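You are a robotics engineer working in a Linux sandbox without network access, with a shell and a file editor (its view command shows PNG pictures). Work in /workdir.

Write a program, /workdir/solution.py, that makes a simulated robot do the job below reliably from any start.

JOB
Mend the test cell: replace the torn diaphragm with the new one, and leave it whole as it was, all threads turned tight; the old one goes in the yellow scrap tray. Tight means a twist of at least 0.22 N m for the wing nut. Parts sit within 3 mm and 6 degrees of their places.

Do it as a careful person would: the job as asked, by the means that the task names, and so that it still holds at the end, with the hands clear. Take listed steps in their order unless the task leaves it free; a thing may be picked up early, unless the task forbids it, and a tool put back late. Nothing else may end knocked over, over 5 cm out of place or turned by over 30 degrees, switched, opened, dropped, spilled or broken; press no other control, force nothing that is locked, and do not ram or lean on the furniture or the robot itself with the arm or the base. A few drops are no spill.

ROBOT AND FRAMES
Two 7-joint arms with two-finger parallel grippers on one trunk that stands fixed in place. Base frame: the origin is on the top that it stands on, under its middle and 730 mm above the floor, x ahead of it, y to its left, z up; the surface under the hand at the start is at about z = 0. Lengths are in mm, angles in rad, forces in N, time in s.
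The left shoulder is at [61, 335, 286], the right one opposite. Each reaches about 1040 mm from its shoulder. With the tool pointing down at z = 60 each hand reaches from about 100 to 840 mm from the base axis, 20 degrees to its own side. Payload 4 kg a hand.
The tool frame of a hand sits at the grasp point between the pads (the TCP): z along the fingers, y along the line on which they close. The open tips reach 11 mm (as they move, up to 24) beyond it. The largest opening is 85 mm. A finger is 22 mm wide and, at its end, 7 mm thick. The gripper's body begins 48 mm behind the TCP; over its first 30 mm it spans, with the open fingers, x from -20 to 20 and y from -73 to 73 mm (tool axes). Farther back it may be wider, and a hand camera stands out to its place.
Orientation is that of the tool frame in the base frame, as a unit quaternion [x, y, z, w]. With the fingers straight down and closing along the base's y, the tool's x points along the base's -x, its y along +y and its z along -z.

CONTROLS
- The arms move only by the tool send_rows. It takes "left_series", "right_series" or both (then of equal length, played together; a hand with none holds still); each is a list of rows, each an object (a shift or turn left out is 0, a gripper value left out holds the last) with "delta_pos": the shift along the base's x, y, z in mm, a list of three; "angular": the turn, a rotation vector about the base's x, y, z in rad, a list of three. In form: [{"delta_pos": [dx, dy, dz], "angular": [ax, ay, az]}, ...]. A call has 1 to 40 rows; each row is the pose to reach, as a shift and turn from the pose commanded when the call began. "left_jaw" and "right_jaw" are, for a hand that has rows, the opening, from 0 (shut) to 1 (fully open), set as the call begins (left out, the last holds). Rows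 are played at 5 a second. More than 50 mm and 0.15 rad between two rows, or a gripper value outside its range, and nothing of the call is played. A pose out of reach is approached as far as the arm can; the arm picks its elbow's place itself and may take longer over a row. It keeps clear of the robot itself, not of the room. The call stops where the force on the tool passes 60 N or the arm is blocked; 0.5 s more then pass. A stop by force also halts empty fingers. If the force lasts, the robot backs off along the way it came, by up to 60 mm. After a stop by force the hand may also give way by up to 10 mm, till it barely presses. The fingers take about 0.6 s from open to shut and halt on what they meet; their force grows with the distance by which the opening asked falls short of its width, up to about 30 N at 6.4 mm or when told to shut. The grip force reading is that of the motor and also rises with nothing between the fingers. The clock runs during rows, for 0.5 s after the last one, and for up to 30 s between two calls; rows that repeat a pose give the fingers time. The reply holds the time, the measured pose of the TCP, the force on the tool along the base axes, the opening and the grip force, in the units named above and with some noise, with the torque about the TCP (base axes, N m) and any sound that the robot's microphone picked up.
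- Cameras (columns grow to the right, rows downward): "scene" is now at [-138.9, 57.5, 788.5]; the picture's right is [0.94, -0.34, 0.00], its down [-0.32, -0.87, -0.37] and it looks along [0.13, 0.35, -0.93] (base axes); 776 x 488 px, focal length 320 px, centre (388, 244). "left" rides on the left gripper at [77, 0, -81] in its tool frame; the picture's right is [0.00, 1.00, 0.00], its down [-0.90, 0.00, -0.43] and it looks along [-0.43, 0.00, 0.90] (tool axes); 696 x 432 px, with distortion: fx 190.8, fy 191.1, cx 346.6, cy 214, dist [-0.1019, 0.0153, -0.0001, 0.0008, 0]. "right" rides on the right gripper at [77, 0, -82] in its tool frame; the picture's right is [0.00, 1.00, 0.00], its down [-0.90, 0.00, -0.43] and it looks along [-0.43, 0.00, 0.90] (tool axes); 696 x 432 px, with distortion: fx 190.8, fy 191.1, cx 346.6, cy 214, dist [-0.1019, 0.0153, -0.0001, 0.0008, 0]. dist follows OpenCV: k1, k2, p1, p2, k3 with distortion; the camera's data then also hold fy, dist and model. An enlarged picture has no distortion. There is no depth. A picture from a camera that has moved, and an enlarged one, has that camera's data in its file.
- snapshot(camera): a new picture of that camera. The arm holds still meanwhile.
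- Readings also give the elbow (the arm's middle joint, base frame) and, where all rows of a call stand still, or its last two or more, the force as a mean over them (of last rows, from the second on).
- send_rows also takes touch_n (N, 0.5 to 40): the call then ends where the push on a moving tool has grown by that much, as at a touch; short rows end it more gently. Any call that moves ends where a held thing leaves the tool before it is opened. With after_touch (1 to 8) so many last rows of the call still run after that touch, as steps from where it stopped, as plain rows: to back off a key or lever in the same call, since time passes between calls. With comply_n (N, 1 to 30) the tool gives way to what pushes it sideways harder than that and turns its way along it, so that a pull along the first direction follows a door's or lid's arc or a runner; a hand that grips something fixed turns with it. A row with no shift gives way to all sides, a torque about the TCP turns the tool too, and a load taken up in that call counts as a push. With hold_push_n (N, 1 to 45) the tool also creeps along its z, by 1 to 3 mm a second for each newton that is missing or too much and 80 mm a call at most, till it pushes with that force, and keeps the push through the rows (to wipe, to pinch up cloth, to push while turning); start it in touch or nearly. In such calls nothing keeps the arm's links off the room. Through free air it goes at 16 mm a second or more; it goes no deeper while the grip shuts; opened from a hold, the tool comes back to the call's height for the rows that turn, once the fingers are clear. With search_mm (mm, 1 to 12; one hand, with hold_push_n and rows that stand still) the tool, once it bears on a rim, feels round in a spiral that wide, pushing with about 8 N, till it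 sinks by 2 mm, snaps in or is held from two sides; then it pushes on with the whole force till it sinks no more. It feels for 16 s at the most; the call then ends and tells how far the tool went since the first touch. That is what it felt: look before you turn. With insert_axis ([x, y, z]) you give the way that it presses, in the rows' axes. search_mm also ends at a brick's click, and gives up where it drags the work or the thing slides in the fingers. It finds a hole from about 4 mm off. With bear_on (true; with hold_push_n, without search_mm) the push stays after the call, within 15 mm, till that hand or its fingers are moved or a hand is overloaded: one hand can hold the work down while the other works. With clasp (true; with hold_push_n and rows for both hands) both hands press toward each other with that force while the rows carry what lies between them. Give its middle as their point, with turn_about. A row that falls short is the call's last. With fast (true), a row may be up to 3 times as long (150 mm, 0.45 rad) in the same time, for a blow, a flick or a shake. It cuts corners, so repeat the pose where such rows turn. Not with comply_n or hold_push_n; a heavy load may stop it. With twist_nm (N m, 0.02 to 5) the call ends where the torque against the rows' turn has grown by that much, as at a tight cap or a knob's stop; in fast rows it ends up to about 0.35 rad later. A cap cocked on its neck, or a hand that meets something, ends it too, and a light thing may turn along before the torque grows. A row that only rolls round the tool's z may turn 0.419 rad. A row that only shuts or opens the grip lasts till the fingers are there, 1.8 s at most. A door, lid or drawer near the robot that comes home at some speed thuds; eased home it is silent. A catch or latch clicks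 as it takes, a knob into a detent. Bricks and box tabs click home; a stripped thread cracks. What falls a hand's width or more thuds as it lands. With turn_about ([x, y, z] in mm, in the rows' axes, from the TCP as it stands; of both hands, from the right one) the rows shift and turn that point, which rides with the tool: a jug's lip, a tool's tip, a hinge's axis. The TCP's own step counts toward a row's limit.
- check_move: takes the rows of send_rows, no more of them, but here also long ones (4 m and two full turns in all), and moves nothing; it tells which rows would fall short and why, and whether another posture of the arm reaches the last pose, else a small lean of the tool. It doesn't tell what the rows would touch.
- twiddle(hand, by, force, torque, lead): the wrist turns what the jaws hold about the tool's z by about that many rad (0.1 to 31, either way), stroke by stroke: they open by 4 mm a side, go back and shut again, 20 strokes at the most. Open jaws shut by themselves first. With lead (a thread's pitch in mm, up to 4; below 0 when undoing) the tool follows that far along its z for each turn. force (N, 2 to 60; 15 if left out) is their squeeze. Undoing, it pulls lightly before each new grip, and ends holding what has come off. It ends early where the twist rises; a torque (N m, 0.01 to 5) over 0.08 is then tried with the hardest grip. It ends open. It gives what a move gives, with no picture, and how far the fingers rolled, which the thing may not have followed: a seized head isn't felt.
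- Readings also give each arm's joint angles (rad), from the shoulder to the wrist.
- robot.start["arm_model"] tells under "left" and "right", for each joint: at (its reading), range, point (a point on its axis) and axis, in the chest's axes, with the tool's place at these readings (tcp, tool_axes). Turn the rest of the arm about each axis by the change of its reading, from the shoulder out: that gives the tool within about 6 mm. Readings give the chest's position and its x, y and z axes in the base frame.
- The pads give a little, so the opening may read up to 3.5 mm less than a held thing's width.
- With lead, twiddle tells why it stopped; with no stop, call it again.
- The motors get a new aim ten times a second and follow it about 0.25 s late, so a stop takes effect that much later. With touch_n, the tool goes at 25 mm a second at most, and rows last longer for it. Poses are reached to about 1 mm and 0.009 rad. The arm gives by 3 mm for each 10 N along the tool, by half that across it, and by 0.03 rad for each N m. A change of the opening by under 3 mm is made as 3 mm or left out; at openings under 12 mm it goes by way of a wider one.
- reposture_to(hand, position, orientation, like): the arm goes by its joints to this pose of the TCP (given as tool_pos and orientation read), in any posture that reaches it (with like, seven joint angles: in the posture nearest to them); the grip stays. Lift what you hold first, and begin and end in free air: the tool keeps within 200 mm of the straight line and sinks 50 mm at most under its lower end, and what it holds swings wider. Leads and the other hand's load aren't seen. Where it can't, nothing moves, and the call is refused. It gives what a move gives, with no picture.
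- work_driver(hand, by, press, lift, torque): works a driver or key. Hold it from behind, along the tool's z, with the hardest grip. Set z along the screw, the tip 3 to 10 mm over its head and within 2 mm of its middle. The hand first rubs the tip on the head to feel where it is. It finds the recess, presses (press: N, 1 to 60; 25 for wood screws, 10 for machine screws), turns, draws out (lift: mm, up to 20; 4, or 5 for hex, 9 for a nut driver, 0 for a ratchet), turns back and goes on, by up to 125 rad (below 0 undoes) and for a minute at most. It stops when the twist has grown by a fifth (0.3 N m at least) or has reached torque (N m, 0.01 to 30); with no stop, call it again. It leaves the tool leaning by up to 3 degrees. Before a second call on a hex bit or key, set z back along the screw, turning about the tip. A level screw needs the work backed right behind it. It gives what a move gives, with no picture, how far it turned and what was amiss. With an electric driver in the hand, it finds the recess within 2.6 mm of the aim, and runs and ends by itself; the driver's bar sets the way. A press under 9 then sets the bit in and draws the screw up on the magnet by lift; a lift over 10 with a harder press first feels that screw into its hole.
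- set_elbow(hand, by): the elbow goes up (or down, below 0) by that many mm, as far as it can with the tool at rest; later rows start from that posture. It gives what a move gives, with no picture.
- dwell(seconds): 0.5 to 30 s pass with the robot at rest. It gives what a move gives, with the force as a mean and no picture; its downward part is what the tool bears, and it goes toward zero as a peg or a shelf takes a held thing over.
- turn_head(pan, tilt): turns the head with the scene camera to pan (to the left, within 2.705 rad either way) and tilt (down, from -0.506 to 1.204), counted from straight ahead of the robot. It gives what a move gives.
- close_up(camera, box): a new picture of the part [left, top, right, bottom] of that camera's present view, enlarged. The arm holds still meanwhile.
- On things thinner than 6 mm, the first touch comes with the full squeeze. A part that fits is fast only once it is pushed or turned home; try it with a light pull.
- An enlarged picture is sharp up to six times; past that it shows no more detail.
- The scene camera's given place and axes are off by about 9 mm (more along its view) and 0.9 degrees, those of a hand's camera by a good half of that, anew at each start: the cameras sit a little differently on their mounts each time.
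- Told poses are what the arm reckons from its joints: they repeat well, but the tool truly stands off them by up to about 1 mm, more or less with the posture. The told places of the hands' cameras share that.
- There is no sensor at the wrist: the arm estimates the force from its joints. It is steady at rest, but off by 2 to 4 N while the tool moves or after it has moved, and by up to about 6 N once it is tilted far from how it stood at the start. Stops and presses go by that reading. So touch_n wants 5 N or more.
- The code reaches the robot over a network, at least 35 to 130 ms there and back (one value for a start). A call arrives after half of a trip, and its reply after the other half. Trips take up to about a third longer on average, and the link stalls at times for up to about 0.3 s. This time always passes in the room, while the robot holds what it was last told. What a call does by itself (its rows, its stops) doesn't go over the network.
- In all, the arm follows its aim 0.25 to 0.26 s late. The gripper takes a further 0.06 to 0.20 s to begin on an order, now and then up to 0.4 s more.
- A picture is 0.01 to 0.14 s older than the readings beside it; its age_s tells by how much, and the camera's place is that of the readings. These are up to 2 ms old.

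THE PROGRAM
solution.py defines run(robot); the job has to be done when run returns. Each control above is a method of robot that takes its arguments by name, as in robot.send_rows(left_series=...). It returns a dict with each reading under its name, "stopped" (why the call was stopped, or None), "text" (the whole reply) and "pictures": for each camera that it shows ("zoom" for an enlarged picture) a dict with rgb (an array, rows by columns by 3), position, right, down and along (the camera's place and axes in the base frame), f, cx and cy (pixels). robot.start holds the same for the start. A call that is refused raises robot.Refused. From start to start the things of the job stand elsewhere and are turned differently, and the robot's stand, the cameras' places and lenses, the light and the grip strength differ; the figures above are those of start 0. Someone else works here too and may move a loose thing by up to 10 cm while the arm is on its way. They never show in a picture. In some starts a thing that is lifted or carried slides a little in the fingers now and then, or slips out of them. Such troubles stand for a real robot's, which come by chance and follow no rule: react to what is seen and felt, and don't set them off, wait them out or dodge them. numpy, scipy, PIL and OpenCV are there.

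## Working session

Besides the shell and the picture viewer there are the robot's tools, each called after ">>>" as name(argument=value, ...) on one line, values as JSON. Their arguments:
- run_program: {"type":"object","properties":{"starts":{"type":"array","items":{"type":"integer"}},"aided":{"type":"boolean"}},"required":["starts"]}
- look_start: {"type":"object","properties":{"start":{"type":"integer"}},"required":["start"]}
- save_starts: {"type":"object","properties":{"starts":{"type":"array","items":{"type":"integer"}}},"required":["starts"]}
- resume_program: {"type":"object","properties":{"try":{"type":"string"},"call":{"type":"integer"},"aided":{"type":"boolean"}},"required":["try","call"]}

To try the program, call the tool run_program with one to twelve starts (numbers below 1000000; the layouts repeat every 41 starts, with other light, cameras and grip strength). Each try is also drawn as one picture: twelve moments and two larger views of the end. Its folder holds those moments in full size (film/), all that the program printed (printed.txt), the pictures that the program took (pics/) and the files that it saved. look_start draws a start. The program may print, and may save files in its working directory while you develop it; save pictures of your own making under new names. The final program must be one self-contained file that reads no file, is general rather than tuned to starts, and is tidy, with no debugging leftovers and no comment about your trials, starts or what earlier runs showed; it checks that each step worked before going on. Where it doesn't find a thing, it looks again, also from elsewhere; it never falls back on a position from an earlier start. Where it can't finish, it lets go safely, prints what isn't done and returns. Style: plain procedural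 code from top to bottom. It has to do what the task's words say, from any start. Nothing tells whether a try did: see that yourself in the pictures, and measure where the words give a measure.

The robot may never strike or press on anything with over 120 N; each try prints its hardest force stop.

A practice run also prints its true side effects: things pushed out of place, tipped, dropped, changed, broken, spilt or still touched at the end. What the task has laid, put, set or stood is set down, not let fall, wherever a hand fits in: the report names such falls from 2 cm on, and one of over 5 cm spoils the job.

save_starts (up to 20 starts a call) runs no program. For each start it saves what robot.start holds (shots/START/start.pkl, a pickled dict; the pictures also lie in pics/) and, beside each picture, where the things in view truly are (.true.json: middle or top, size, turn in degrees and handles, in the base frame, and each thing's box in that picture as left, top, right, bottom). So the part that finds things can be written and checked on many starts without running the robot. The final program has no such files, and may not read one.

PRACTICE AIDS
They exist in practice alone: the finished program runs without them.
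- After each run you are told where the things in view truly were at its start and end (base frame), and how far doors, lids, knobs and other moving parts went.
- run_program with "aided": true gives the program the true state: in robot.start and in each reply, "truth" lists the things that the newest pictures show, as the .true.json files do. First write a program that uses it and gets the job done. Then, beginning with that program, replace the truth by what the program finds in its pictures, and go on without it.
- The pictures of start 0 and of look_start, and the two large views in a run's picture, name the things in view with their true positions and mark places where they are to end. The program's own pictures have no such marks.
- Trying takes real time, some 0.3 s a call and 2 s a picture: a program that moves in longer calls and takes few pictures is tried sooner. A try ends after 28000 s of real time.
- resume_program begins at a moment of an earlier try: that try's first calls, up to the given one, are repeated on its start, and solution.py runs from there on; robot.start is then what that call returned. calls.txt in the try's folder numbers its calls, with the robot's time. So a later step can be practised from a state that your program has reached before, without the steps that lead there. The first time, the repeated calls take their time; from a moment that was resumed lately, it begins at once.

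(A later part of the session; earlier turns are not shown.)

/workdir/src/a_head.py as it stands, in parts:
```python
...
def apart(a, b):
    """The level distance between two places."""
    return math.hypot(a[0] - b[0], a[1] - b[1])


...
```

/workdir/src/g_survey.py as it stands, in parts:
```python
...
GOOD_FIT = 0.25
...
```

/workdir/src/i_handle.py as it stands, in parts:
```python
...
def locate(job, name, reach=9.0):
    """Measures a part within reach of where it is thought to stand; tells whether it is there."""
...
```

```bash
cd /workdir && cat src/h_plan.py src/i_handle.py
```

```text
# ---------------------------------------------------------------- planning

LEANS = np.array([0, 8, -8, 15, -15, 22, -22, 30, -30]) * DEG
PAD = 18.0
SNUG = 2.5
LEEWAY = 3.5


def top_of(thing):
    return max(apply(thing["pose"], solid["corners"])[:, 2].max() for solid in thing["solids"])


def hover(job, name, stance):
    """The stance raised so that the part, if it is held, passes over everything else."""
    tallest = max(top_of(thing) for other, thing in job["things"].items() if other != name)
    hang = PARTS[name]["grip"] + 30 * abs(stance[4])
    return at_height(stance, max(tallest + 13 + hang, stance[2] + 35))


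def on_cell(job, place):
    x, y, _ = apply(inverse(job["things"]["cell"]["pose"]), place[:3])
    return bool(abs(x) < 84 and abs(y) < 37)


def skyline(job, name, margin=4.0):
    """Maps of how high things stand, a part itself left out: one without what belongs to the cell, one with it."""
    maps = [job["ground"].copy(), job["ground"].copy()]
    for other, thing in job["things"].items():
        for solid in thing["solids"] if other != name else []:
            heights = footprint(job["places"], [solid], thing["pose"]) * top_of(dict(thing, solids=[solid]))
            for each in maps[on_cell(job, thing["pose"][:3, 3]):]:
                np.maximum(each, heights, out=each, casting="unsafe")
    return [cv2.dilate(each, disc(margin)) for each in maps]


def fallen_pose(job, name, pose):
    """Where a part that has dropped from a pose likely stands: on its seat if it was over it, else on what is below."""
    place = seat_of(job, name)[:3, 3]
    if apart(place, pose[:3, 3]) > 10:
        heights = skyline(dict(job, ground=0 * job["ground"]), name, 1)[1]
        place = np.r_[pose[:2, 3], pick_up(heights, on_map(job["places"], [[pose[:3, 3]]]))[0]]
    return standing(place, yaw_of(pose))


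def passable(job, maps, points, stances):
    """Whether points of the tool frame stay over the maps' heights, and the wrist in reach, on a way."""
    shoulder = job["bases"][job["hand"]] + SHOULDER * UP
    for stance in between(job, stances, 25, 0.25)[::-1]:
        tool = tool_at(stance)
        wrist, palm = apply(tool, [-WRIST * UP, -0.5 * WRIST * UP])
        if (apart(wrist, shoulder) < 232 or np.linalg.norm(wrist - shoulder) > 712
                or any(apart(palm, base) < 120 for base in job["bases"].values())):
            return False
        placed = apply(tool, points)
        heights = pick_up(maps[not on_cell(job, stance)], on_map(job["places"], placed)[None])[0]
        if (placed[:, 2] + 1 < heights).any():
            return False
    return True


def azimuths(job, place, first, step):
    """The azimuths whole steps from a first one that suit the wrist at a place, the easiest first."""
    easy = easy_azimuth(job, place)
    turns = wrap(first + step * np.arange(round(TURN / step)) - easy)
    return [easy + turn for turn in sorted(turns, key=abs) if abs(turn) < 135 * DEG]


def grip_stance(job, name, azimuth, lean):
    """The stance that takes a part where it stands."""
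    height = PARTS[name]["grip"] - PAD + 9 * abs(math.sin(lean))
    pads = apply(job["things"][name]["pose"], height * UP)
    return np.r_[pads - PAD * (math.sin(lean) * heading(azimuth) - math.cos(lean) * UP), azimuth, lean]


def placing_stance(held, place, azimuth):
    """The stance that stands a part upright at a place; held is its pose in the tool frame."""
    stance = np.r_[0, 0, 0, azimuth, math.atan2(held[0, 2], -held[2, 2])]
    stance[:3] = place - (tool_at(stance) @ held)[:3, 3]
    return stance


def plan_placing(job, name, maps, held, start, goals):
    """The first of the goals that a held part can be brought to from a stance, and the stance that stands it there."""
    part = PARTS[name]
    points = np.r_[hand_points(part["opening"]), apply(held, part_points(part["solids"]))]
    skew = yaw_of(tool_at(placing_stance(held, UP, 0)) @ held)
    checks = 0
    for goal in goals:
        place, misses = goal["pose"][:3, 3], 0
        first, step = (yaw_of(goal["pose"]) - skew, part["period"]) if name == "cover" else (yaw_of(goal["pose"]), 15 * DEG)
        for azimuth in goal.get("azimuths") or azimuths(job, place, first, step):
            end = placing_stance(held, place, azimuth)
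            way = [hover(job, name, start), hover(job, name, end), end]
            if passable(job, maps, points, way):
                if reachable(job, way, goal.get("leeway", LEEWAY)):
                    return goal, end
                checks, misses = checks + 1, misses + 1
                if checks > 60:
                    return None
                if misses > 3 and len(goals) > 1:
                    break
    return None


def plan_taking(job, name, goals, leans=LEANS):
    """The stance that takes a part so that it can be brought to one of the goals, that goal, and the stance there."""
    pose, points = job["things"][name]["pose"], hand_points(PARTS[name]["opening"])
    first, step = (yaw_of(pose), TURN / 2) if name in NUTS else (yaw_of(job["things"]["cell"]["pose"]), 15 * DEG)
    margins = (skyline(job, name), LEEWAY), (skyline(job, name, 1), 1.0)
    for lean in sorted(leans, key=lambda angle: abs(angle - goals[0].get("lean", 0))) if goals else []:
        dead_ends = 0
        for (maps, leeway), azimuth in itertools.product(margins, azimuths(job, pose[:3, 3], first, step)):
            stance = grip_stance(job, name, azimuth, lean)
            above = hover(job, name, stance)
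            way = [at_height(stance_now(job), max(above[2], stance_now(job)[2])), above, stance]
            if (dead_ends < (6 if name == "cover" else 1) and passable(job, maps, points, way)
                    and reachable(job, way, leeway)):
                plan = plan_placing(job, name, margins[0][0], inverse(tool_at(stance)) @ pose, stance, goals)
                if plan:
                    return stance, *plan
                dead_ends += 1
    return None


def room_round(job, taken, points):
    """How far each of some points lies from what a map marks as taken."""
    room = cv2.distanceTransform((taken == 0).astype(np.uint8), cv2.DIST_L2, 5) * MAP_STEP
    return pick_up(room, on_map(job["places"], points))


def parking(job, name):
    """Goals on the bare bench for a part, clear of the lots of those that follow: its own lot, then near and roomy spots."""
    places, things, lots = job["places"], job["things"], job["lots"]
    taken = job["ground"] + sum(lots[other]["room"] for other in ORDER[ORDER.index(name) + 1:] if other in lots)
    for other, thing in things.items():
        if other != name and (other == "cell" or not on_cell(job, thing["pose"][:3, 3])):
            berth = {"cell": 2, "tray": 2, "new diaphragm": 14}.get(other, 6)
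            taken += cv2.dilate(footprint(places, thing["solids"], thing["pose"]), disc(berth))
    cell = things["cell"]["pose"]
    spots = apply(cell, grid(300, 10 if name == "cover" else 5))
    reach = np.linalg.norm(spots - job["bases"][job["hand"]], axis=1)
    squeeze = np.maximum(110 - room_round(job, job["ground"] > 120, spots[None])[0], 0)
    effort = np.linalg.norm(spots - cell[:3, 3], axis=1) + 3 * (squeeze + np.maximum(np.abs(reach - 480) - 215, 0))
    found = []
    for yaw in yaw_of(cell) + (np.arange(-90, 90, 15) * DEG if name == "cover" else np.zeros(1)):
        points = spots[:, None] + apply(standing((0, 0, 0), yaw), part_points(PARTS[name]["solids"]))
        spare = room_round(job, taken, points).min(1)
        cost = effort - 6 * np.minimum(spare, 18) + 20 * abs(yaw - yaw_of(cell))
        found += [(cost[i], spots[i], yaw) for i in np.flatnonzero(spare > 5)]
    chosen = []
    for _, spot, yaw in sorted(found, key=lambda entry: entry[0])[:2500]:
        if len(chosen) < 90 and all(apart(spot, at) > 16 or abs(yaw - turn) > 0.4 for at, turn in chosen):
            chosen.append((spot, yaw))
    goals = [{"pose": standing(spot, yaw), "entry": 0, "slack": 12, "leeway": 2 * LEEWAY} for spot, yaw in chosen]
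    return ([lots[name]] if name in lots else []) + goals


def allot_parking(job):
    """Shares the bare bench out among the parts, the most awkward first, each with room for the fingers."""
    things, lots = job["things"], job["lots"]
    for name in ("cover", "clamp ring", *reversed(NUTS), "piston", "spring", "spring cap"):
        parked = {other: dict(things[other], pose=lots[other]["pose"]) for other in ORDER[:ORDER.index(name)] if other in lots}
        trial = dict(job, things={other: things[other] for other in ("cell", "tray", "new diaphragm", name)} | parked)
        plan = plan_taking(trial, name, parking(trial, name), [0.0] if name in NUTS else LEANS)
        if plan:
            goal, stance = plan[1:]
            pose = standing(goal["pose"][:3, 3], stance[3]) if name in NUTS else goal["pose"]
            jaws = [solid for solid in fingers(PARTS[name]["opening"]) if solid["corners"][:, 2].max() > 0]
            room = cv2.dilate(footprint(job["places"], PARTS[name]["solids"], pose), disc(6))
            room |= footprint(job["places"], jaws, tool_at(stance))
            lots[name] = dict(goal, pose=pose, room=room, lean=stance[4], leeway=LEEWAY)


def seat(job, name):
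    return [{"pose": seat_of(job, name), "entry": PARTS[name]["entry"], "slack": SNUG}]


def in_tray(job, name):
    spots = sorted(grid(2, 1, (13, 0, 0), (0, 8, 0)), key=np.linalg.norm)
    return [{"pose": job["things"]["tray"]["pose"] @ standing(spot + TRAY_FLOOR * UP), "entry": 24, "slack": 12}
            for spot in spots]


# ------------------------------------------------------- finding and moving

def middle_of(job, name):
    thing = job["things"][name]
    corners = np.concatenate([solid["corners"] for solid in thing["solids"]])
    return apply(thing["pose"], corners[:, 2].max() / 2 * UP), np.linalg.norm(corners[:, :2], axis=1).max()


def neighbours(job, name):
    """The things that may hide some of a part, as (solids, pose)."""
    place = job["things"][name]["pose"][:3, 3]
    return [(thing["solids"], thing["pose"]) for other, thing in job["things"].items()
            if other != name and apart(thing["pose"][:3, 3], place) < 190]


def locate(job, name, reach=9.0):
    """Measures a part within reach of where it is thought to stand; tells whether it is there."""
    thing, others, period = job["things"][name], neighbours(job, name), PARTS[name]["period"]
    middle, radius = middle_of(job, name)
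    view = take_view(job, middle, radius + reach + 12)
    span, step = (1.2 * reach * DEG, 3 * DEG) if name == "cover" else (period / 2, period / 15)
    yaws = np.arange(-span, span, step) if period else [0.0]
    poses, coarse = [thing["pose"] @ standing((0, 0, 0), yaw) for yaw in yaws], max(0.75, reach / 22)
    spread = [2, 2, 0, 0, 0, 0.1 * bool(period)]
    fits = [refine(view, thing["solids"], pose, others, spread, reaches=(1.35 * coarse, 0.6, 0.4, 0.3, 0.25))
            for pose in search(view, thing["solids"], poses, others, grid(reach, coarse), coarse, count=3, gap=1.5)]
    pose, quality = max(fits, key=lambda fit: fit[1], default=(None, 0))
    if quality > GOOD_FIT:
        thing["pose"] = pose
    return quality > GOOD_FIT


def strays(job, name, view):
    """Poses for a lost part at what a view shows on ground that was bare, the known things left out."""
    places = job["places"]
    shown = past_the_robot(view, places, columns(job)) & (job["ground"] == 0)
    for other, thing in job["things"].items():
        if other != name:
            shown &= cv2.dilate(footprint(places, thing["solids"], thing["pose"], view["pose"][:3, 3]), disc(4)) == 0
    return blobs(view, places, shown, PARTS[name]["solids"])


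def whereabouts(job, name):
    """Yields the pose that a part is thought to have, and then those at which it is seen from the lookouts."""
    thing = job["things"][name]
    last = thing["pose"]
    yield last
    for view in lookouts(job, last[:3, 3]):
        seen = []
        for thing["pose"] in [last] + [pose for pose in strays(job, name, view) if apart(pose[:3, 3], last[:3, 3]) < 200][:4]:
            if locate(job, name, 45 if name == "cover" else 20):
                seen.append(thing["pose"])
        thing["pose"] = last
        yield from seen


def over_cell(job, name):
    """Brings the hand back over the middle of the cell, and the arm into its best posture."""
    goal = hover(job, name, np.r_[job["things"]["cell"]["pose"][:3, 3], stance_now(job)[3:]])
    goal[2] = max(goal[2], stance_now(job)[2])
    if rise(job, goal[2]) and glide(job, goal) and glide(job, np.r_[goal[:3], easy_azimuth(job, goal), goal[4]]):
        swing_elbow_out(job)


def come_over(job, name, goals_of):
    """Brings the open hand over a part that it has seen there; gives the stance that takes it."""
    thing = job["things"][name]
    if abs(elbow_astray(job)) > ELBOW_PLAY:
        over_cell(job, name)
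    for thing["pose"] in itertools.islice(whereabouts(job, name), 10):
        for _ in range(3):
            plan = plan_taking(job, name, goals_of(job, name))
            if plan is None:
                over_cell(job, name)
                plan = plan_taking(job, name, goals_of(job, name))
            if not (plan and travel(job, hover(job, name, plan[0]), PARTS[name]["opening"]) and locate(job, name)):
                break
            azimuth, lean = plan[0][3:]
            turn = wrap(yaw_of(thing["pose"]) - azimuth, TURN / 2) if name in NUTS else 0.0
            stance = grip_stance(job, name, azimuth + turn, lean)
            if apart(stance, plan[0]) < 4 and abs(turn) < 0.2:
                return stance
    raise Trouble(f"the {name} was not found within reach")


def note_grip(job, name):
    """Notes how a part sits between the jaws that have just shut on it, and how it looks there."""
    thing, tool = job["things"][name], tool_pose(job)
    thing["pose"] = shifted(thing["pose"], -apply(inverse(tool), thing["pose"][:3, 3])[1] * tool[:3, 1])
    middle, radius = middle_of(job, name)
    view = take_view(job, middle, min(radius, 40) + 14)
    edges = seen_edges(view, thing["solids"], thing["pose"], neighbours(job, name), 1.0)
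    job["held"] = {"name": name, "pose": inverse(tool) @ thing["pose"], "edges": edges,
                   "look": edge_profiles(view, thing["pose"], *edges)}


def measure_sag(job):
    """Looks how far the held part has slid down in the fingers."""
    held = job["held"]
    middle, radius = middle_of(job, held["name"])
    view, pose = take_view(job, middle, min(radius, 40) + 14), tool_pose(job) @ held["pose"]
    sags = np.arange(-2, 14, 0.25)
    likeness = np.array([edge_profiles(view, shifted(pose, -sag * UP), *held["edges"]) @ held["look"] for sag in sags])
    sag = sags[likeness.argmax()]
    if likeness.max() > max(0.3, likeness[np.abs(sags) < 1].max() + 0.25 * (sag > 1.5) - 1e-6):
        held["pose"] = inverse(tool_pose(job)) @ shifted(pose, -sag * UP)


def pick(job, name, goals_of):
    """Takes a part and lifts it clear; tells whether it came."""
    stance = come_over(job, name, goals_of)
    if feel_down(job, stance, (30, 20, 0)):
        send(job, STILL * 3, 0)
    if -4.5 < reading(job, "opening") - PARTS[name]["width"] < 2.5:
        note_grip(job, name)
    else:
        send(job, STILL * 2, PARTS[name]["opening"])
    rise(job, hover(job, name, stance)[2])
    return job["held"] is not None


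def lower_onto(job, goal, azimuth):
    """Feels the held part down onto a goal, if need be at spots round it; tells whether it got all the way."""
    rings = ((0, 1), (0.8, 6), (1.7, 8)) if goal["slack"] == SNUG else ((0, 1),)
    for shift in [radius * heading(azimuth + i * TURN / count) for radius, count in rings for i in range(count)]:
        measure_sag(job)
        stance = placing_stance(job["held"]["pose"], goal["pose"][:3, 3] + shift, azimuth)
        ready = at_height(stance, stance[2] + goal["entry"] + 6)
        if not feel_down(job, ready, (14, 7, 0)):
            return False
        for force, most in ((6, 1.6), (10, 1.6 if goal["slack"] == SNUG else 8)):
            press_down(job, stance[2] - 6, force)
            gap = stance_now(job)[2] - stance[2]
            if not job["held"] or gap < most:
                return job["held"] is not None and gap > -3
        rise(job, ready[2] + 14)
        if not job["held"]:
            break
    return False


def tray_has_moved(job):
    """Looks once more where the tray stands."""
    before = job["things"]["tray"]["pose"][:3, 3]
    find_by_colour(job, "tray", [take_view(job)], before)
    return apart(job["things"]["tray"]["pose"][:3, 3], before) > 10


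def bring(job, name, goals_of):
    """Carries the held part to one of its goals and down onto it, still gripped; gives that goal."""
    goals, stuck = goals_of(job, name), False
    for _ in range(6):
        if not (job["held"] and goals):
            break
        plan = plan_placing(job, name, skyline(job, name), job["held"]["pose"], stance_now(job), goals)
        if plan is None and stuck:
            break
        stuck = plan is None
        if stuck:
            over_cell(job, name)
            continue
        goal, above = plan[0], hover(job, name, plan[1])
        there = travel(job, above)
        if there and goals_of is in_tray:
            if tray_has_moved(job):
                goals = goals_of(job, name)
                continue
            there = arrived(job, above) or travel(job, above)
        if there and job["held"] and lower_onto(job, goal, above[3]):
            return goal
        rise(job, above[2])
        goals = [other for other in goals if apart(other["pose"][:3, 3], goal["pose"][:3, 3]) > 12]
    return None


def release(job, name, goal):
    """Lets a part go on its goal and draws the hand up; tells whether the part is then seen there."""
    thing, stance = job["things"][name], stance_now(job)
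    job["held"] = None
    send(job, STILL * 3, PARTS[name]["opening"])
    thing["pose"] = standing((*thing["pose"][:2, 3], goal["pose"][2, 3]), yaw_of(thing["pose"]))
    rise(job, hover(job, name, stance)[2])
    return locate(job, name) and apart(thing["pose"][:3, 3], goal["pose"][:3, 3]) < goal["slack"]


def park_held(job):
    """Sets whatever is held down on the bench."""
    if job["held"]:
        name = job["held"]["name"]
        goal = bring(job, name, parking)
        if goal:
            release(job, name, goal)


def carry(job, name, goals_of):
    """Moves a part onto one of its goals."""
    for _ in range(6):
        if job["held"] or pick(job, name, goals_of):
            goal = bring(job, name, goals_of)
            if goal and release(job, name, goal):
                return
            park_held(job)
    raise Trouble(f"the {name} could not be set in place")
```

```bash
cd /workdir && cat src/j_nuts.py src/k_job.py; cat dev/debug.py; cat dev/build.sh
```

```text
# ----------------------------------------------------------- the wing nuts

STUD_TIP = 68.0
ROLL_OPENING = 48
PRIED = 8.65
AMPLE_TWIST = 0.36


def plan_stroke(job, name):
    """The middle of half a turn of azimuths that the hand can roll through over a nut's stud, with some to spare."""
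    place = apply(seat_of(job, name), PARTS[name]["grip"] * UP)
    maps, points = skyline(job, name), hand_points(ROLL_OPENING)
    for spare, turn in itertools.product((0.3, 0.1), sorted(range(-120, 50, 8), key=lambda degrees: abs(degrees + 24))):
        middle = np.r_[place, arm_bearing(job, place) + SIDES[job["hand"]] * turn * DEG, 0]
        over = at_height(middle, CLEAR)
        way = [over, middle, middle + (0, 0, 13, QUARTER + spare, 0), middle - (0, 0, 0, QUARTER + 0.22, 0), middle, over]
        if passable(job, maps, points, way) and reachable(job, way):
            return middle[3]
    raise Trouble(f"the hand can't turn the {name}")


def grip_wings(job, name, azimuth):
    """Rolls the open jaws to an azimuth round a nut on its stud and shuts them; tells whether they hold its wings."""
    goal = grip_stance(job, name, azimuth, 0)
    if reading(job, "opening") < ROLL_OPENING - 4:
        send(job, STILL * 2, ROLL_OPENING)
    send(job, rolling_rows(azimuth - stance_now(job)[3]))
    keep_elbow_up(job)
    if not (arrived(job, goal, 1.8) or glide(job, goal) or glide(job, goal)):
        raise Trouble(f"the hand can't roll over the {name}")
    send(job, STILL * 2, 0)
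    return 5 < reading(job, "opening") < 10


def leave_stud(job, name):
    """Rolls the hand to the middle of its stroke and lifts it."""
    if not job["held"]:
        send(job, STILL * 2, ROLL_OPENING)
    stance = np.r_[stance_now(job)[:3], job["strokes"][name], 0]
    rise(job, stance[2] + 8 * bool(job["held"]))
    send(job, rolling_rows(stance[3] - stance_now(job)[3]))
    rise(job, hover(job, name, stance)[2])


def reach_nut(job, name):
    """Looks how a nut stands on its stud and grips its wings."""
    thing, middle = job["things"][name], job["strokes"][name]
    if not on_cell(job, stance_now(job)):
        over_cell(job, name)
    for turn in (0, -0.6, 0.6, 0):
        stance = grip_stance(job, name, middle, 0)
        over = hover(job, name, stance)
        if travel(job, over + (0, 0, 0, turn, 0), ROLL_OPENING) and locate(job, name, 3):
            thing["pose"][:2, 3] = stance[:2]
            if (arrived(job, over) or glide(job, over)) and feel_down(job, stance, (30, 20, 0)):
                if grip_wings(job, name, middle + wrap(yaw_of(thing["pose"]) - middle, TURN / 2)):
                    return
            leave_stud(job, name)
    raise Trouble(f"the {name} can't be gripped on its stud")


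def regrip(job, name, roll):
    """Lets a nut's wings go and takes them again half a turn from there."""
    if not grip_wings(job, name, stance_now(job)[3] + roll):
        leave_stud(job, name)
        reach_nut(job, name)


def turn_nut(job, name, angle, sink=0.0, **options):
    """Rolls the gripped nut along its thread; tells whether the roll was stopped."""
    thing, before = job["things"][name], stance_now(job)[3]
    stopped = send(job, rolling_rows(angle, PITCH * angle / TURN - sink), **options)
    turned = stance_now(job)[3] - before
    thing["pose"] = standing(thing["pose"][:3, 3] + PITCH * turned / TURN * UP, before + turned)
    return stopped or abs(turned - angle) > 0.1


def comes_off(job):
    """Pulls lightly on the gripped nut; tells whether it follows, and else takes the pull back."""
    before = stance_now(job)[2]
    send(job, straight_rows(5 * UP))
    if stance_now(job)[2] > before + 1.3:
        return True
    send(job, straight_rows(-5 * UP))
    return False


def unscrew(job, name):
    """Turns a nut off its stud and lifts it."""
    reach_nut(job, name)
    thing = job["things"][name]
    for _ in range(24):
        turn_nut(job, name, max(job["strokes"][name] + QUARTER - stance_now(job)[3], 0.05))
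        in_hand = inverse(tool_pose(job)) @ thing["pose"]
        if thing["pose"][2, 3] > STUD_TIP - 2.5 and reading(job, "opening") > 5 and comes_off(job):
            thing["pose"] = tool_pose(job) @ in_hand
            note_grip(job, name)
            leave_stud(job, name)
            return
        regrip(job, name, -TURN / 2)
    raise Trouble(f"the {name} doesn't come off")


def on_stud(job, name):
    pose = shifted(seat_of(job, name), (STUD_TIP - PARTS[name]["seat"]) * UP)
    return [{"pose": pose, "entry": 1, "slack": SNUG, "azimuths": [job["strokes"][name]]}]


def start_thread(job, name):
    """Sets a nut on its stud and turns it till a pull shows that the thread has taken."""
    for _ in range(6):
        if (job["held"] or pick(job, name, on_stud)) and bring(job, name, on_stud):
            held, job["held"] = job["held"], None
            job["things"][name]["pose"] = on_stud(job, name)[0]["pose"]
            turn_nut(job, name, -QUARTER, sink=1.0, twist_nm=0.5)
            if not comes_off(job):
                return
            job["held"] = held
            leave_stud(job, name)
        park_held(job)
    raise Trouble(f"the {name} doesn't take the thread")


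def feels_tight(job, name):
    """Turns the gripped nut on in small steps while the twist grows; tells whether it then was ample.

    The twist is what the reading drops by as the jaws let go."""
    for _ in range(8):
        twist = reading(job, "ft_torque")[2]
        if twist > 0.6 or reading(job, "opening") > PRIED:
            send(job, STILL * 3, ROLL_OPENING)
            if twist - reading(job, "ft_torque")[2] > AMPLE_TWIST:
                return True
            regrip(job, name, 0)
        if stance_now(job)[3] < job["strokes"][name] - QUARTER - 0.1:
            break
        turn_nut(job, name, -0.1)
    return False


def run_down(job, name, height=0.0):
    """Turns the gripped nut down till it is tight or its foot is at a height, and lets it go."""
    thing, low = job["things"][name], job["strokes"][name] - QUARTER
    for _ in range(36):
        angle = (height - thing["pose"][2, 3]) / PITCH * TURN
        if angle > -0.1:
            break
        if stance_now(job)[3] < low + 0.08:
            regrip(job, name, TURN / 2)
        stopped = turn_nut(job, name, max(low - stance_now(job)[3], angle), twist_nm=0.45)
        if (stopped or reading(job, "opening") > PRIED) and feels_tight(job, name):
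            break
    else:
        raise Trouble(f"the {name} doesn't come tight")
    leave_stud(job, name)
    if thing["pose"][2, 3] > PARTS[name]["seat"] + 2.2:
        raise Trouble(f"the {name} binds before it is home")
# ----------------------------------------------------------------- the job

def open_cell(job):
    job["strokes"] = {name: plan_stroke(job, name) for name in NUTS}
    allot_parking(job)
    for name in NUTS:
        unscrew(job, name)
        carry(job, name, parking)
    for name in STACK:
        carry(job, name, parking)


def scrap_torn(job):
    things = job["things"]
    for _ in range(3):
        carry(job, "torn diaphragm", in_tray)
        tray_has_moved(job)
        x, y, _ = apply(inverse(things["tray"]["pose"]), things["torn diaphragm"]["pose"][:3, 3])
        if abs(x) < 60 and abs(y) < 50:
            return
    raise Trouble("the torn diaphragm doesn't lie in the tray")


def fit_new(job):
    carry(job, "new diaphragm", seat)


def close_cell(job):
    for name in reversed(STACK):
        carry(job, name, seat)


def tighten_nuts(job):
    """Runs one nut just home, so that the cover stays level, tightens the other, and then goes over both."""
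    one, other = reversed(NUTS)
    for name, height in ((one, PARTS[one]["seat"]), (other, 0.0)):
        start_thread(job, name)
        run_down(job, name, height)
    for name in (one, other):
        reach_nut(job, name)
        run_down(job, name)
        if not locate(job, name, 3):
            raise Trouble(f"the {name} doesn't sit on the cover")


def clear_away(job):
    """Sets down what is still held, lets go and lifts the hand away."""
    park_held(job)
    while job["held"] and stance_now(job)[2] > 25 and not press_down(job, 20, 8):
        pass
    job["held"] = None
    send(job, STILL * 3, reading(job, "opening") + 20)
    rise(job, 220)


def run(robot):
    start = robot.start
    job = {"robot": robot, "readings": dict(start), "hand": "right", "mount": np.eye(4), "things": {},
           "held": None, "lots": {},
           "bases": {hand: np.array([*start["arm_model"][hand]["point"][0][:2], 0.0]) for hand in SIDES}}
    steps = [("find the things", survey), ("open the cell", open_cell),
             ("put the torn diaphragm in the tray", scrap_torn), ("fit the new diaphragm", fit_new),
             ("put the cell together", close_cell), ("tighten the wing nuts", tighten_nuts)]
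    try:
        while steps:
            steps[0][1](job)
            steps.pop(0)
        print("The test cell is mended and the torn diaphragm lies in the tray.")
    except (Trouble, robot.Refused) as trouble:
        print(f"Stopped: {trouble}. Not done: {'; '.join(what for what, _ in steps)}.")
    try:
        clear_away(job)
    except (Trouble, robot.Refused) as trouble:
        print(f"The hand could not be cleared away: {trouble}.")


# ======================= development wrapper =======================
import builtins, pickle, traceback, time as _time
np.set_printoptions(precision=2, suppress=True, linewidth=200)
_L = open("log.txt", "w"); _S = {"n": 0, "depth": 0, "job": None, "checks": 0, "view": None, "q": [], "limit": 10 ** 9}
def log(*a):
    builtins.print(" " * _S["depth"], *a, file=_L); _L.flush()
def print(*a):
    builtins.print(*a); log("PRINT", *a)
def _safe(f):
    def g(*a):
        try: return f(*a)
        except Exception: log("DEBUGERR", traceback.format_exc()[-400:])
    return g
_TN = {"first wing nut": "wing nut", "second wing nut": "wing nut", "cover": "cell cover", "tray": "scrap tray"}
@_safe
def _logcall(name, k, r):
    job = _S["job"]; h = job["hand"] if job else "right"
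    if name == "check_move":
        _S["checks"] += 1
        if "fall short" in r["text"] and job:
            rr = k[h + "_series"][-1]; tp = tool_pose(job)
            y = Rotation.from_rotvec(rr["angular"]).as_matrix() @ tp[:3, :3]
            log("  #%d CHK" % _S["n"], len(k[h + "_series"]), tp[:3, 3] + rr["delta_pos"], "az%.0f lean%.0f" % ((bearing(y[:, 1]) / DEG + 270) % 360 - 180, math.acos(-y[2, 2] * .99999) / DEG), r["text"].replace("\n", " ")[:260])
    elif name in ("send_rows", "set_elbow", "reposture_to"):
        extra = [l for l in r["text"].split("\n") if not l.startswith(("left", "right", "chest", "head", "time", "hardest", "stops so"))]
        y = Rotation.from_quat(r[h + "_orientation"]).as_matrix()
        log("  #%d %s t%.0f" % (_S["n"], name[:4] + str(len(k.get(h + "_series", []))), r["time"]), np.array(r[h + "_tool_pos"]), "az%.1f" % ((bearing(y[:, 1]) / DEG + 270) % 360 - 180),
            "F", r[h + "_wrist_force"], "Tz", r[h + "_ft_torque"][2], "o", r[h + "_opening"], "e%.0f j3 %.2f j7 %.2f" % (r[h + "_elbow"][2], r[h + "_joint angles"][2], r[h + "_joint angles"][6]),
            {a: b for a, b in k.items() if a in ("touch_n", "twist_nm")} or "", " ".join(extra)[:190])
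    if "truth" in r and r.get("pictures") and job:
        _S["truth"] = r["truth"]
        seen = _S.setdefault("seen", {})
        for t in r["truth"]:
            if "centre" not in t or "tilt" not in t: continue
            old = seen.setdefault(t["name"], [])
            if not any(np.linalg.norm(np.subtract(t["centre"], o["centre"])) < 4 and abs(t["tilt"] - o["tilt"]) < 3 for o in old):
                if (old and np.linalg.norm(np.subtract(t["centre"], reading(job, "tool_pos"))) > 45) or t["tilt"] > 2:
                    log("  #%d TRUTH" % _S["n"], t["name"], t["centre"], "yaw", t["yaw"], "tilt", t["tilt"])
                old.append(t)
class _Robot:
    def __init__(s, r): s.r = r; s.start = r.start; s.Refused = r.Refused
    def __getattr__(s, name):
        def f(**k):
            _S["n"] += 1
            if _S["n"] > _S["limit"]: raise Trouble("call limit of the test")
            try: r = getattr(s.r, name)(**k)
            except s.r.Refused as x:
                log("#%d REFUSED" % _S["n"], name, x); raise
            _logcall(name, k, r)
            return r
        return f
def _truth(job, name, pose):
    out = []
    for t in _S.get("truth") or []:
        if t["name"] == _TN.get(name, name):
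            sol = job["things"][name]["solids"]
            c = apply(pose, max(s["corners"][:, 2].max() for s in sol) / 2 * UP)
            d = c - np.array(t["centre"])
            out.append((float(np.linalg.norm(d)), "err %s yaw %.1f true %s tilt %s/%.1f" % (d, yaw_of(pose) / DEG, t.get("yaw"), t.get("tilt"), tilt_of(pose) / DEG)))
    return min(out)[1] if out else ""
def _state(job):
    return {k: v for k, v in job.items() if k not in ("robot", "readings", "lens", "places", "ground", "bare", "lots")} | {"readings": {k: v for k, v in job["readings"].items() if k not in ("pictures", "arm_model")}}
_QUIET = ("strays", "locate", "measure_sag", "tray_has_moved", "plan_taking", "plan_stroke", "comes_off", "note_grip")
@_safe
def _before(name, job, label):
    if name in ("carry", "unscrew", "start_thread", "reach_nut", "clear_away"):
        pickle.dump(_state(job) | {"truth": _S.get("truth")}, open("s%04d_%s.pkl" % (_S["n"], name), "wb"))
    if name not in _QUIET: log(">", name, label, "#%d" % _S["n"])
@_safe
def _after(name, job, a, r, label, c0, t0):
    more = ""
    if name == "locate":
        pose = job["things"][a[0]]["pose"]
        more = "q %s at %s %s" % (_S["q"], pose[:3, 3], _truth(job, a[0], pose))
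    if name == "measure_sag":
        more = "%s in hand %s %s" % (job["held"]["name"], job["held"]["pose"][:3, 3], _truth(job, job["held"]["name"], tool_pose(job) @ job["held"]["pose"]))
    if name == "note_grip": more = "in hand %s n%d" % (job["held"]["pose"][:3, 3], len(job["held"]["edges"][0]))
    if name == "tray_has_moved": more = str(job["things"]["tray"]["pose"][:3, 3])
    if name == "lower_onto" and job["held"]: more = "off goal %s" % (job["things"][job["held"]["name"]]["pose"][:3, 3] - a[0]["pose"][:3, 3])
    if name in ("locate", "measure_sag", "note_grip"):
        v = dict(_S["view"], slopes={}); v["rgb"] = cv2.imencode(".jpg", np.ascontiguousarray(v["rgb"]), [1, 95])[1]
        pickle.dump({"view": v, "state": _state(job), "truth": _S.get("truth"), "args": a}, open("v%04d_%s.pkl" % (_S["n"], name), "wb"))
    if name == "cell_seen_from_above": more = "q %s" % _S["q"]
    if name in ("survey", "allot_parking"):
        pickle.dump({k: job[k] for k in ("lens", "places", "ground", "bare", "lots")}, open("maps.pkl", "wb"))
    if name == "allot_parking": more = str({n: (l["pose"][:2, 3].round(), round(l["lean"] / DEG)) for n, l in job["lots"].items()}) + " MISSING " + str([n for n in ORDER[:7] if n not in job["lots"]])
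    if name == "strays": more = str([p[:2, 3].round() for p in r])
    if name == "survey":
        more = str({n: (job["things"][n]["pose"][:3, 3], round(yaw_of(job["things"][n]["pose"]) / DEG, 1)) for n in ("cell", "tray", "new diaphragm")}) + str(job["mount"][:3, 3])
    if name == "run_down": more = "z %.2f" % job["things"][a[0]]["pose"][2, 3]
    show = (r[0], r[2]) if name == "plan_taking" and r else np.round(r, 2) if isinstance(r, (float, np.floating)) else (r["pose"][:3, 3] if isinstance(r, dict) else r if isinstance(r, (bool, np.bool_)) else r is not None)
    if True:
        log("<", name, label, "#%d" % _S["n"], show, more, "checks %d cpu %.1f" % (_S["checks"] - c0, _time.process_time() - t0))
def _trace(name):
    f = globals()[name]
    def g(job, *a, **k):
        _S["job"] = job
        label = [x for x in a if isinstance(x, str)] + [x.__name__ for x in a if callable(x)]
        c0, t0 = _S["checks"], _time.process_time(); _S["q"] = []
        _before(name, job, label)
        _S["depth"] += 1
        try: r = f(job, *a, **k)
        finally: _S["depth"] -= 1
        _after(name, job, a, r, label, c0, t0)
        return r
    globals()[name] = g
for _n in ("survey cell_seen_from_above measure_cell carry pick bring release lower_onto locate measure_sag note_grip tray_has_moved over_cell plan_taking unscrew plan_stroke "
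           "allot_parking strays reach_nut comes_off start_thread run_down feels_tight clear_away").split(): _trace(_n)
_take_view = take_view
def take_view(*a):
    _S["view"] = _take_view(*a); return _S["view"]
_refine = refine
def refine(*a, **k):
    r = _refine(*a, **k); _S["q"].append(round(r[1], 2)); return r
_calibrate = calibrate
def calibrate(*a):
    r = _calibrate(*a); log("residual", r[2], len(a[0])); return r
_run = run
def run(robot):
    try: _run(_Robot(robot))
    except Exception:
        log(traceback.format_exc()); builtins.print("CRASH, see log")
#!/bin/bash
# build.sh [debug [extra.py]]
cd /workdir
python3 - "$@" <<'PY'
import glob,sys
s="\n\n\n".join(open(f).read().strip("\n") for f in sorted(glob.glob("src/[a-z]_*.py")))+"\n"
if len(sys.argv)>1: s+=open("dev/debug.py").read()
for x in sys.argv[2:]: s+=open(x).read()
open("solution.py","w").write(s)
PY
python3 -c "import ast;ast.parse(open('/workdir/solution.py').read())"; wc -l solution.py
```

```bash
cd /workdir && python3 - <<'E'
import re
p='src/i_handle.py'; s=open(p).read()
s=s.replace('''    """Measures a part within reach of where it is thought to stand; tells whether it is there."""''','''    """Measures a part within reach of where it is thought to stand; gives how well it fits, or nought if it isn't there."""''')
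s=s.replace('''    if quality > GOOD_FIT:
        thing["pose"] = pose
    return quality > GOOD_FIT
''','''    if quality < GOOD_FIT:
        return 0.0
    thing["pose"] = pose
    return quality
''')
s=s.replace('''            if locate(job, name, 45 if name == "cover" else 20):
                seen.append(thing["pose"])
        thing["pose"] = last
        yield from seen
''','''            seen.append((locate(job, name, 45 if name == "cover" else 20), thing["pose"]))
        thing["pose"] = last
        yield from (pose for quality, pose in sorted(seen, key=lambda pair: -pair[0]) if quality)
''')
s=s.replace('''    return locate(job, name) and apart(thing''','''    return locate(job, name) > 0 and apart(thing''')
open(p,'w').write(s)
E
cat dev/mock.py | head -80; dev/build.sh debug; (time python3 dev/mock.py 0 36) 2>&1 | tail -8
```

```text
# runs the built (debug) solution against a crude robot, to catch Python errors
import sys,os,time,glob,pickle
os.makedirs('/tmp/mk',exist_ok=True); os.chdir('/tmp/mk')
exec(compile(open('/workdir/solution.py').read(),'solution.py','exec'))
import builtins
class Mock:
    class Refused(Exception): pass
    def __init__(s,st): s.start=st; s.T=None; s.o=85; s.az=0; s.n=0; s.c=0; s.rows=0; s.j3=0
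    def rep(s,stop=None):
        j7=s.az-bearing(s.T[:3,3]-(60,-330,0))
        return {'right_tool_pos':s.T[:3,3].tolist(),'right_orientation':Rotation.from_matrix(s.T[:3,:3]).as_quat().tolist(),'right_opening':s.o,'right_joint angles':[0,0,s.j3-.27*(j7+.61),0,0,0,j7],'right_elbow':[0,0,600],'right_ft_torque':[0,0,1*(s.o<20)],'right_wrist_force':[0,0,0],'stopped':stop,'text':'','time':0}
    def reposture_to(s,**k): s.j3=-.65; return s.rep()
    def snapshot(s,camera): return dict(s.rep(),pictures={'right':s.pic(LENS['rgb'],LENS['focal'][0],LENS['centre'],LENS['dist'])})
    def close_up(s,camera,box): return dict(s.rep(),pictures={'zoom':s.pic(np.random.randint(90,110,(432,432,3)).astype(np.uint8),190*432/(box[2]-box[0]),(216,216),None)})
    def pic(s,rgb,f,c,dist):
        P=s.T@LENS['pose']; return dict(rgb=rgb,right=P[:3,0],down=P[:3,1],along=P[:3,2],position=P[:3,3],f=f,cx=c[0],cy=c[1],dist=dist)
    def send_rows(s,right_series,right_jaw=None,**k):
        assert 0<len(right_series)<=40; s.n+=1; s.rows+=len(right_series)
        last=(np.zeros(3),np.zeros(3))
        for r in right_series:
            now=(np.array(r['delta_pos']),np.array(r.get('angular',[0,0,0.]))); da=now[1]-last[1]
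            assert np.linalg.norm(now[0]-last[0])<=50 and (np.linalg.norm(da)<=.15 or (np.linalg.norm(da[:2])<1e-6 and abs(da[2])<.419)),(now,last); last=now
        r=right_series[-1]; a=np.array(r.get('angular',[0,0,0.])); s.T=s.T.copy()
        s.T[:3,:3]=Rotation.from_rotvec(a).as_matrix()@s.T[:3,:3]; s.T[:3,3]+=r['delta_pos']; s.az+=a[2]
        if right_jaw is not None: s.o=max(right_jaw*85,PARTS[cur[0]]['width'] if right_jaw==0 else 0)
        if JOB['held'] and k=={} and RNG.random()<SLIP: s.o=0
        if k.get('touch_n') in(6,10): s.T[2,3]+=6; return s.rep('t')
        if k.get('twist_nm') and JOB['things'][cur[0]]['pose'][2,3]<61.3: return s.rep('t')
        return s.rep()
    def check_move(s,right_series):
        assert len(right_series)<=40; s.c+=1
        for r in right_series:
            T=s.T.copy(); T[:3,:3]=Rotation.from_rotvec(r['angular']).as_matrix()@T[:3,:3]; T[:3,3]+=r['delta_pos']; p=apply(T,-155*UP)
            if not 230<apart(apply(T,-310*UP),(60,-330))<720 or apart(p,(61,335))<135 or p[0]<-135: return {'right hand would fall short':1,'text':'fall short'}
        return {'text':''}
cur=[None]; RNG=np.random.default_rng(1); SLIP=float(os.environ.get('SLIP',0)); MISS=float(os.environ.get('MISS',0))
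_loc=locate
def locate(job,name,reach=9):
    cur[0]=name; p=job['things'][name]['pose']
    if os.environ.get('REAL'): _loc(job,name,reach); job['things'][name]['pose']=p
    return RNG.random()>MISS
def comes_off(job): return JOB['things'][cur[0]]['pose'][2,3]>68.1
def tray_has_moved(job): return False
for s in sys.argv[1:]:
    d='/workdir/runs/019_start'+s; t0=time.time()
    J=pickle.load(open(sorted(glob.glob(d+'/s*.pkl'))[0],'rb')); J.update(pickle.load(open(d+'/maps.pkl','rb'))); LENS=J['lens']
    R=Mock(pickle.load(open(f'/workdir/shots/{s}/start.pkl','rb'))); c=J['things']['cell']['pose'][:3,3]
    R.az=bearing(c-(60,-330,0))-.6; R.T=tool_at(np.r_[c[:2],240,R.az,0])
    def survey(job):
        global JOB; JOB=job; job.update({k:J[k] for k in ('things','places','ground','bare','lens','mount')}); job['readings'].update(R.rep()); _S['job']=job
    run(R)
    builtins.print(s,R.n,R.c,R.rows,round(time.time()-t0,1))
1690 solution.py
The test cell is mended and the torn diaphragm lies in the tray.
0 444 65 3014 10.2
The test cell is mended and the torn diaphragm lies in the tray.
36 443 67 3096 10.7

real	0m21.605s
user	0m18.821s
sys	0m4.360s
```

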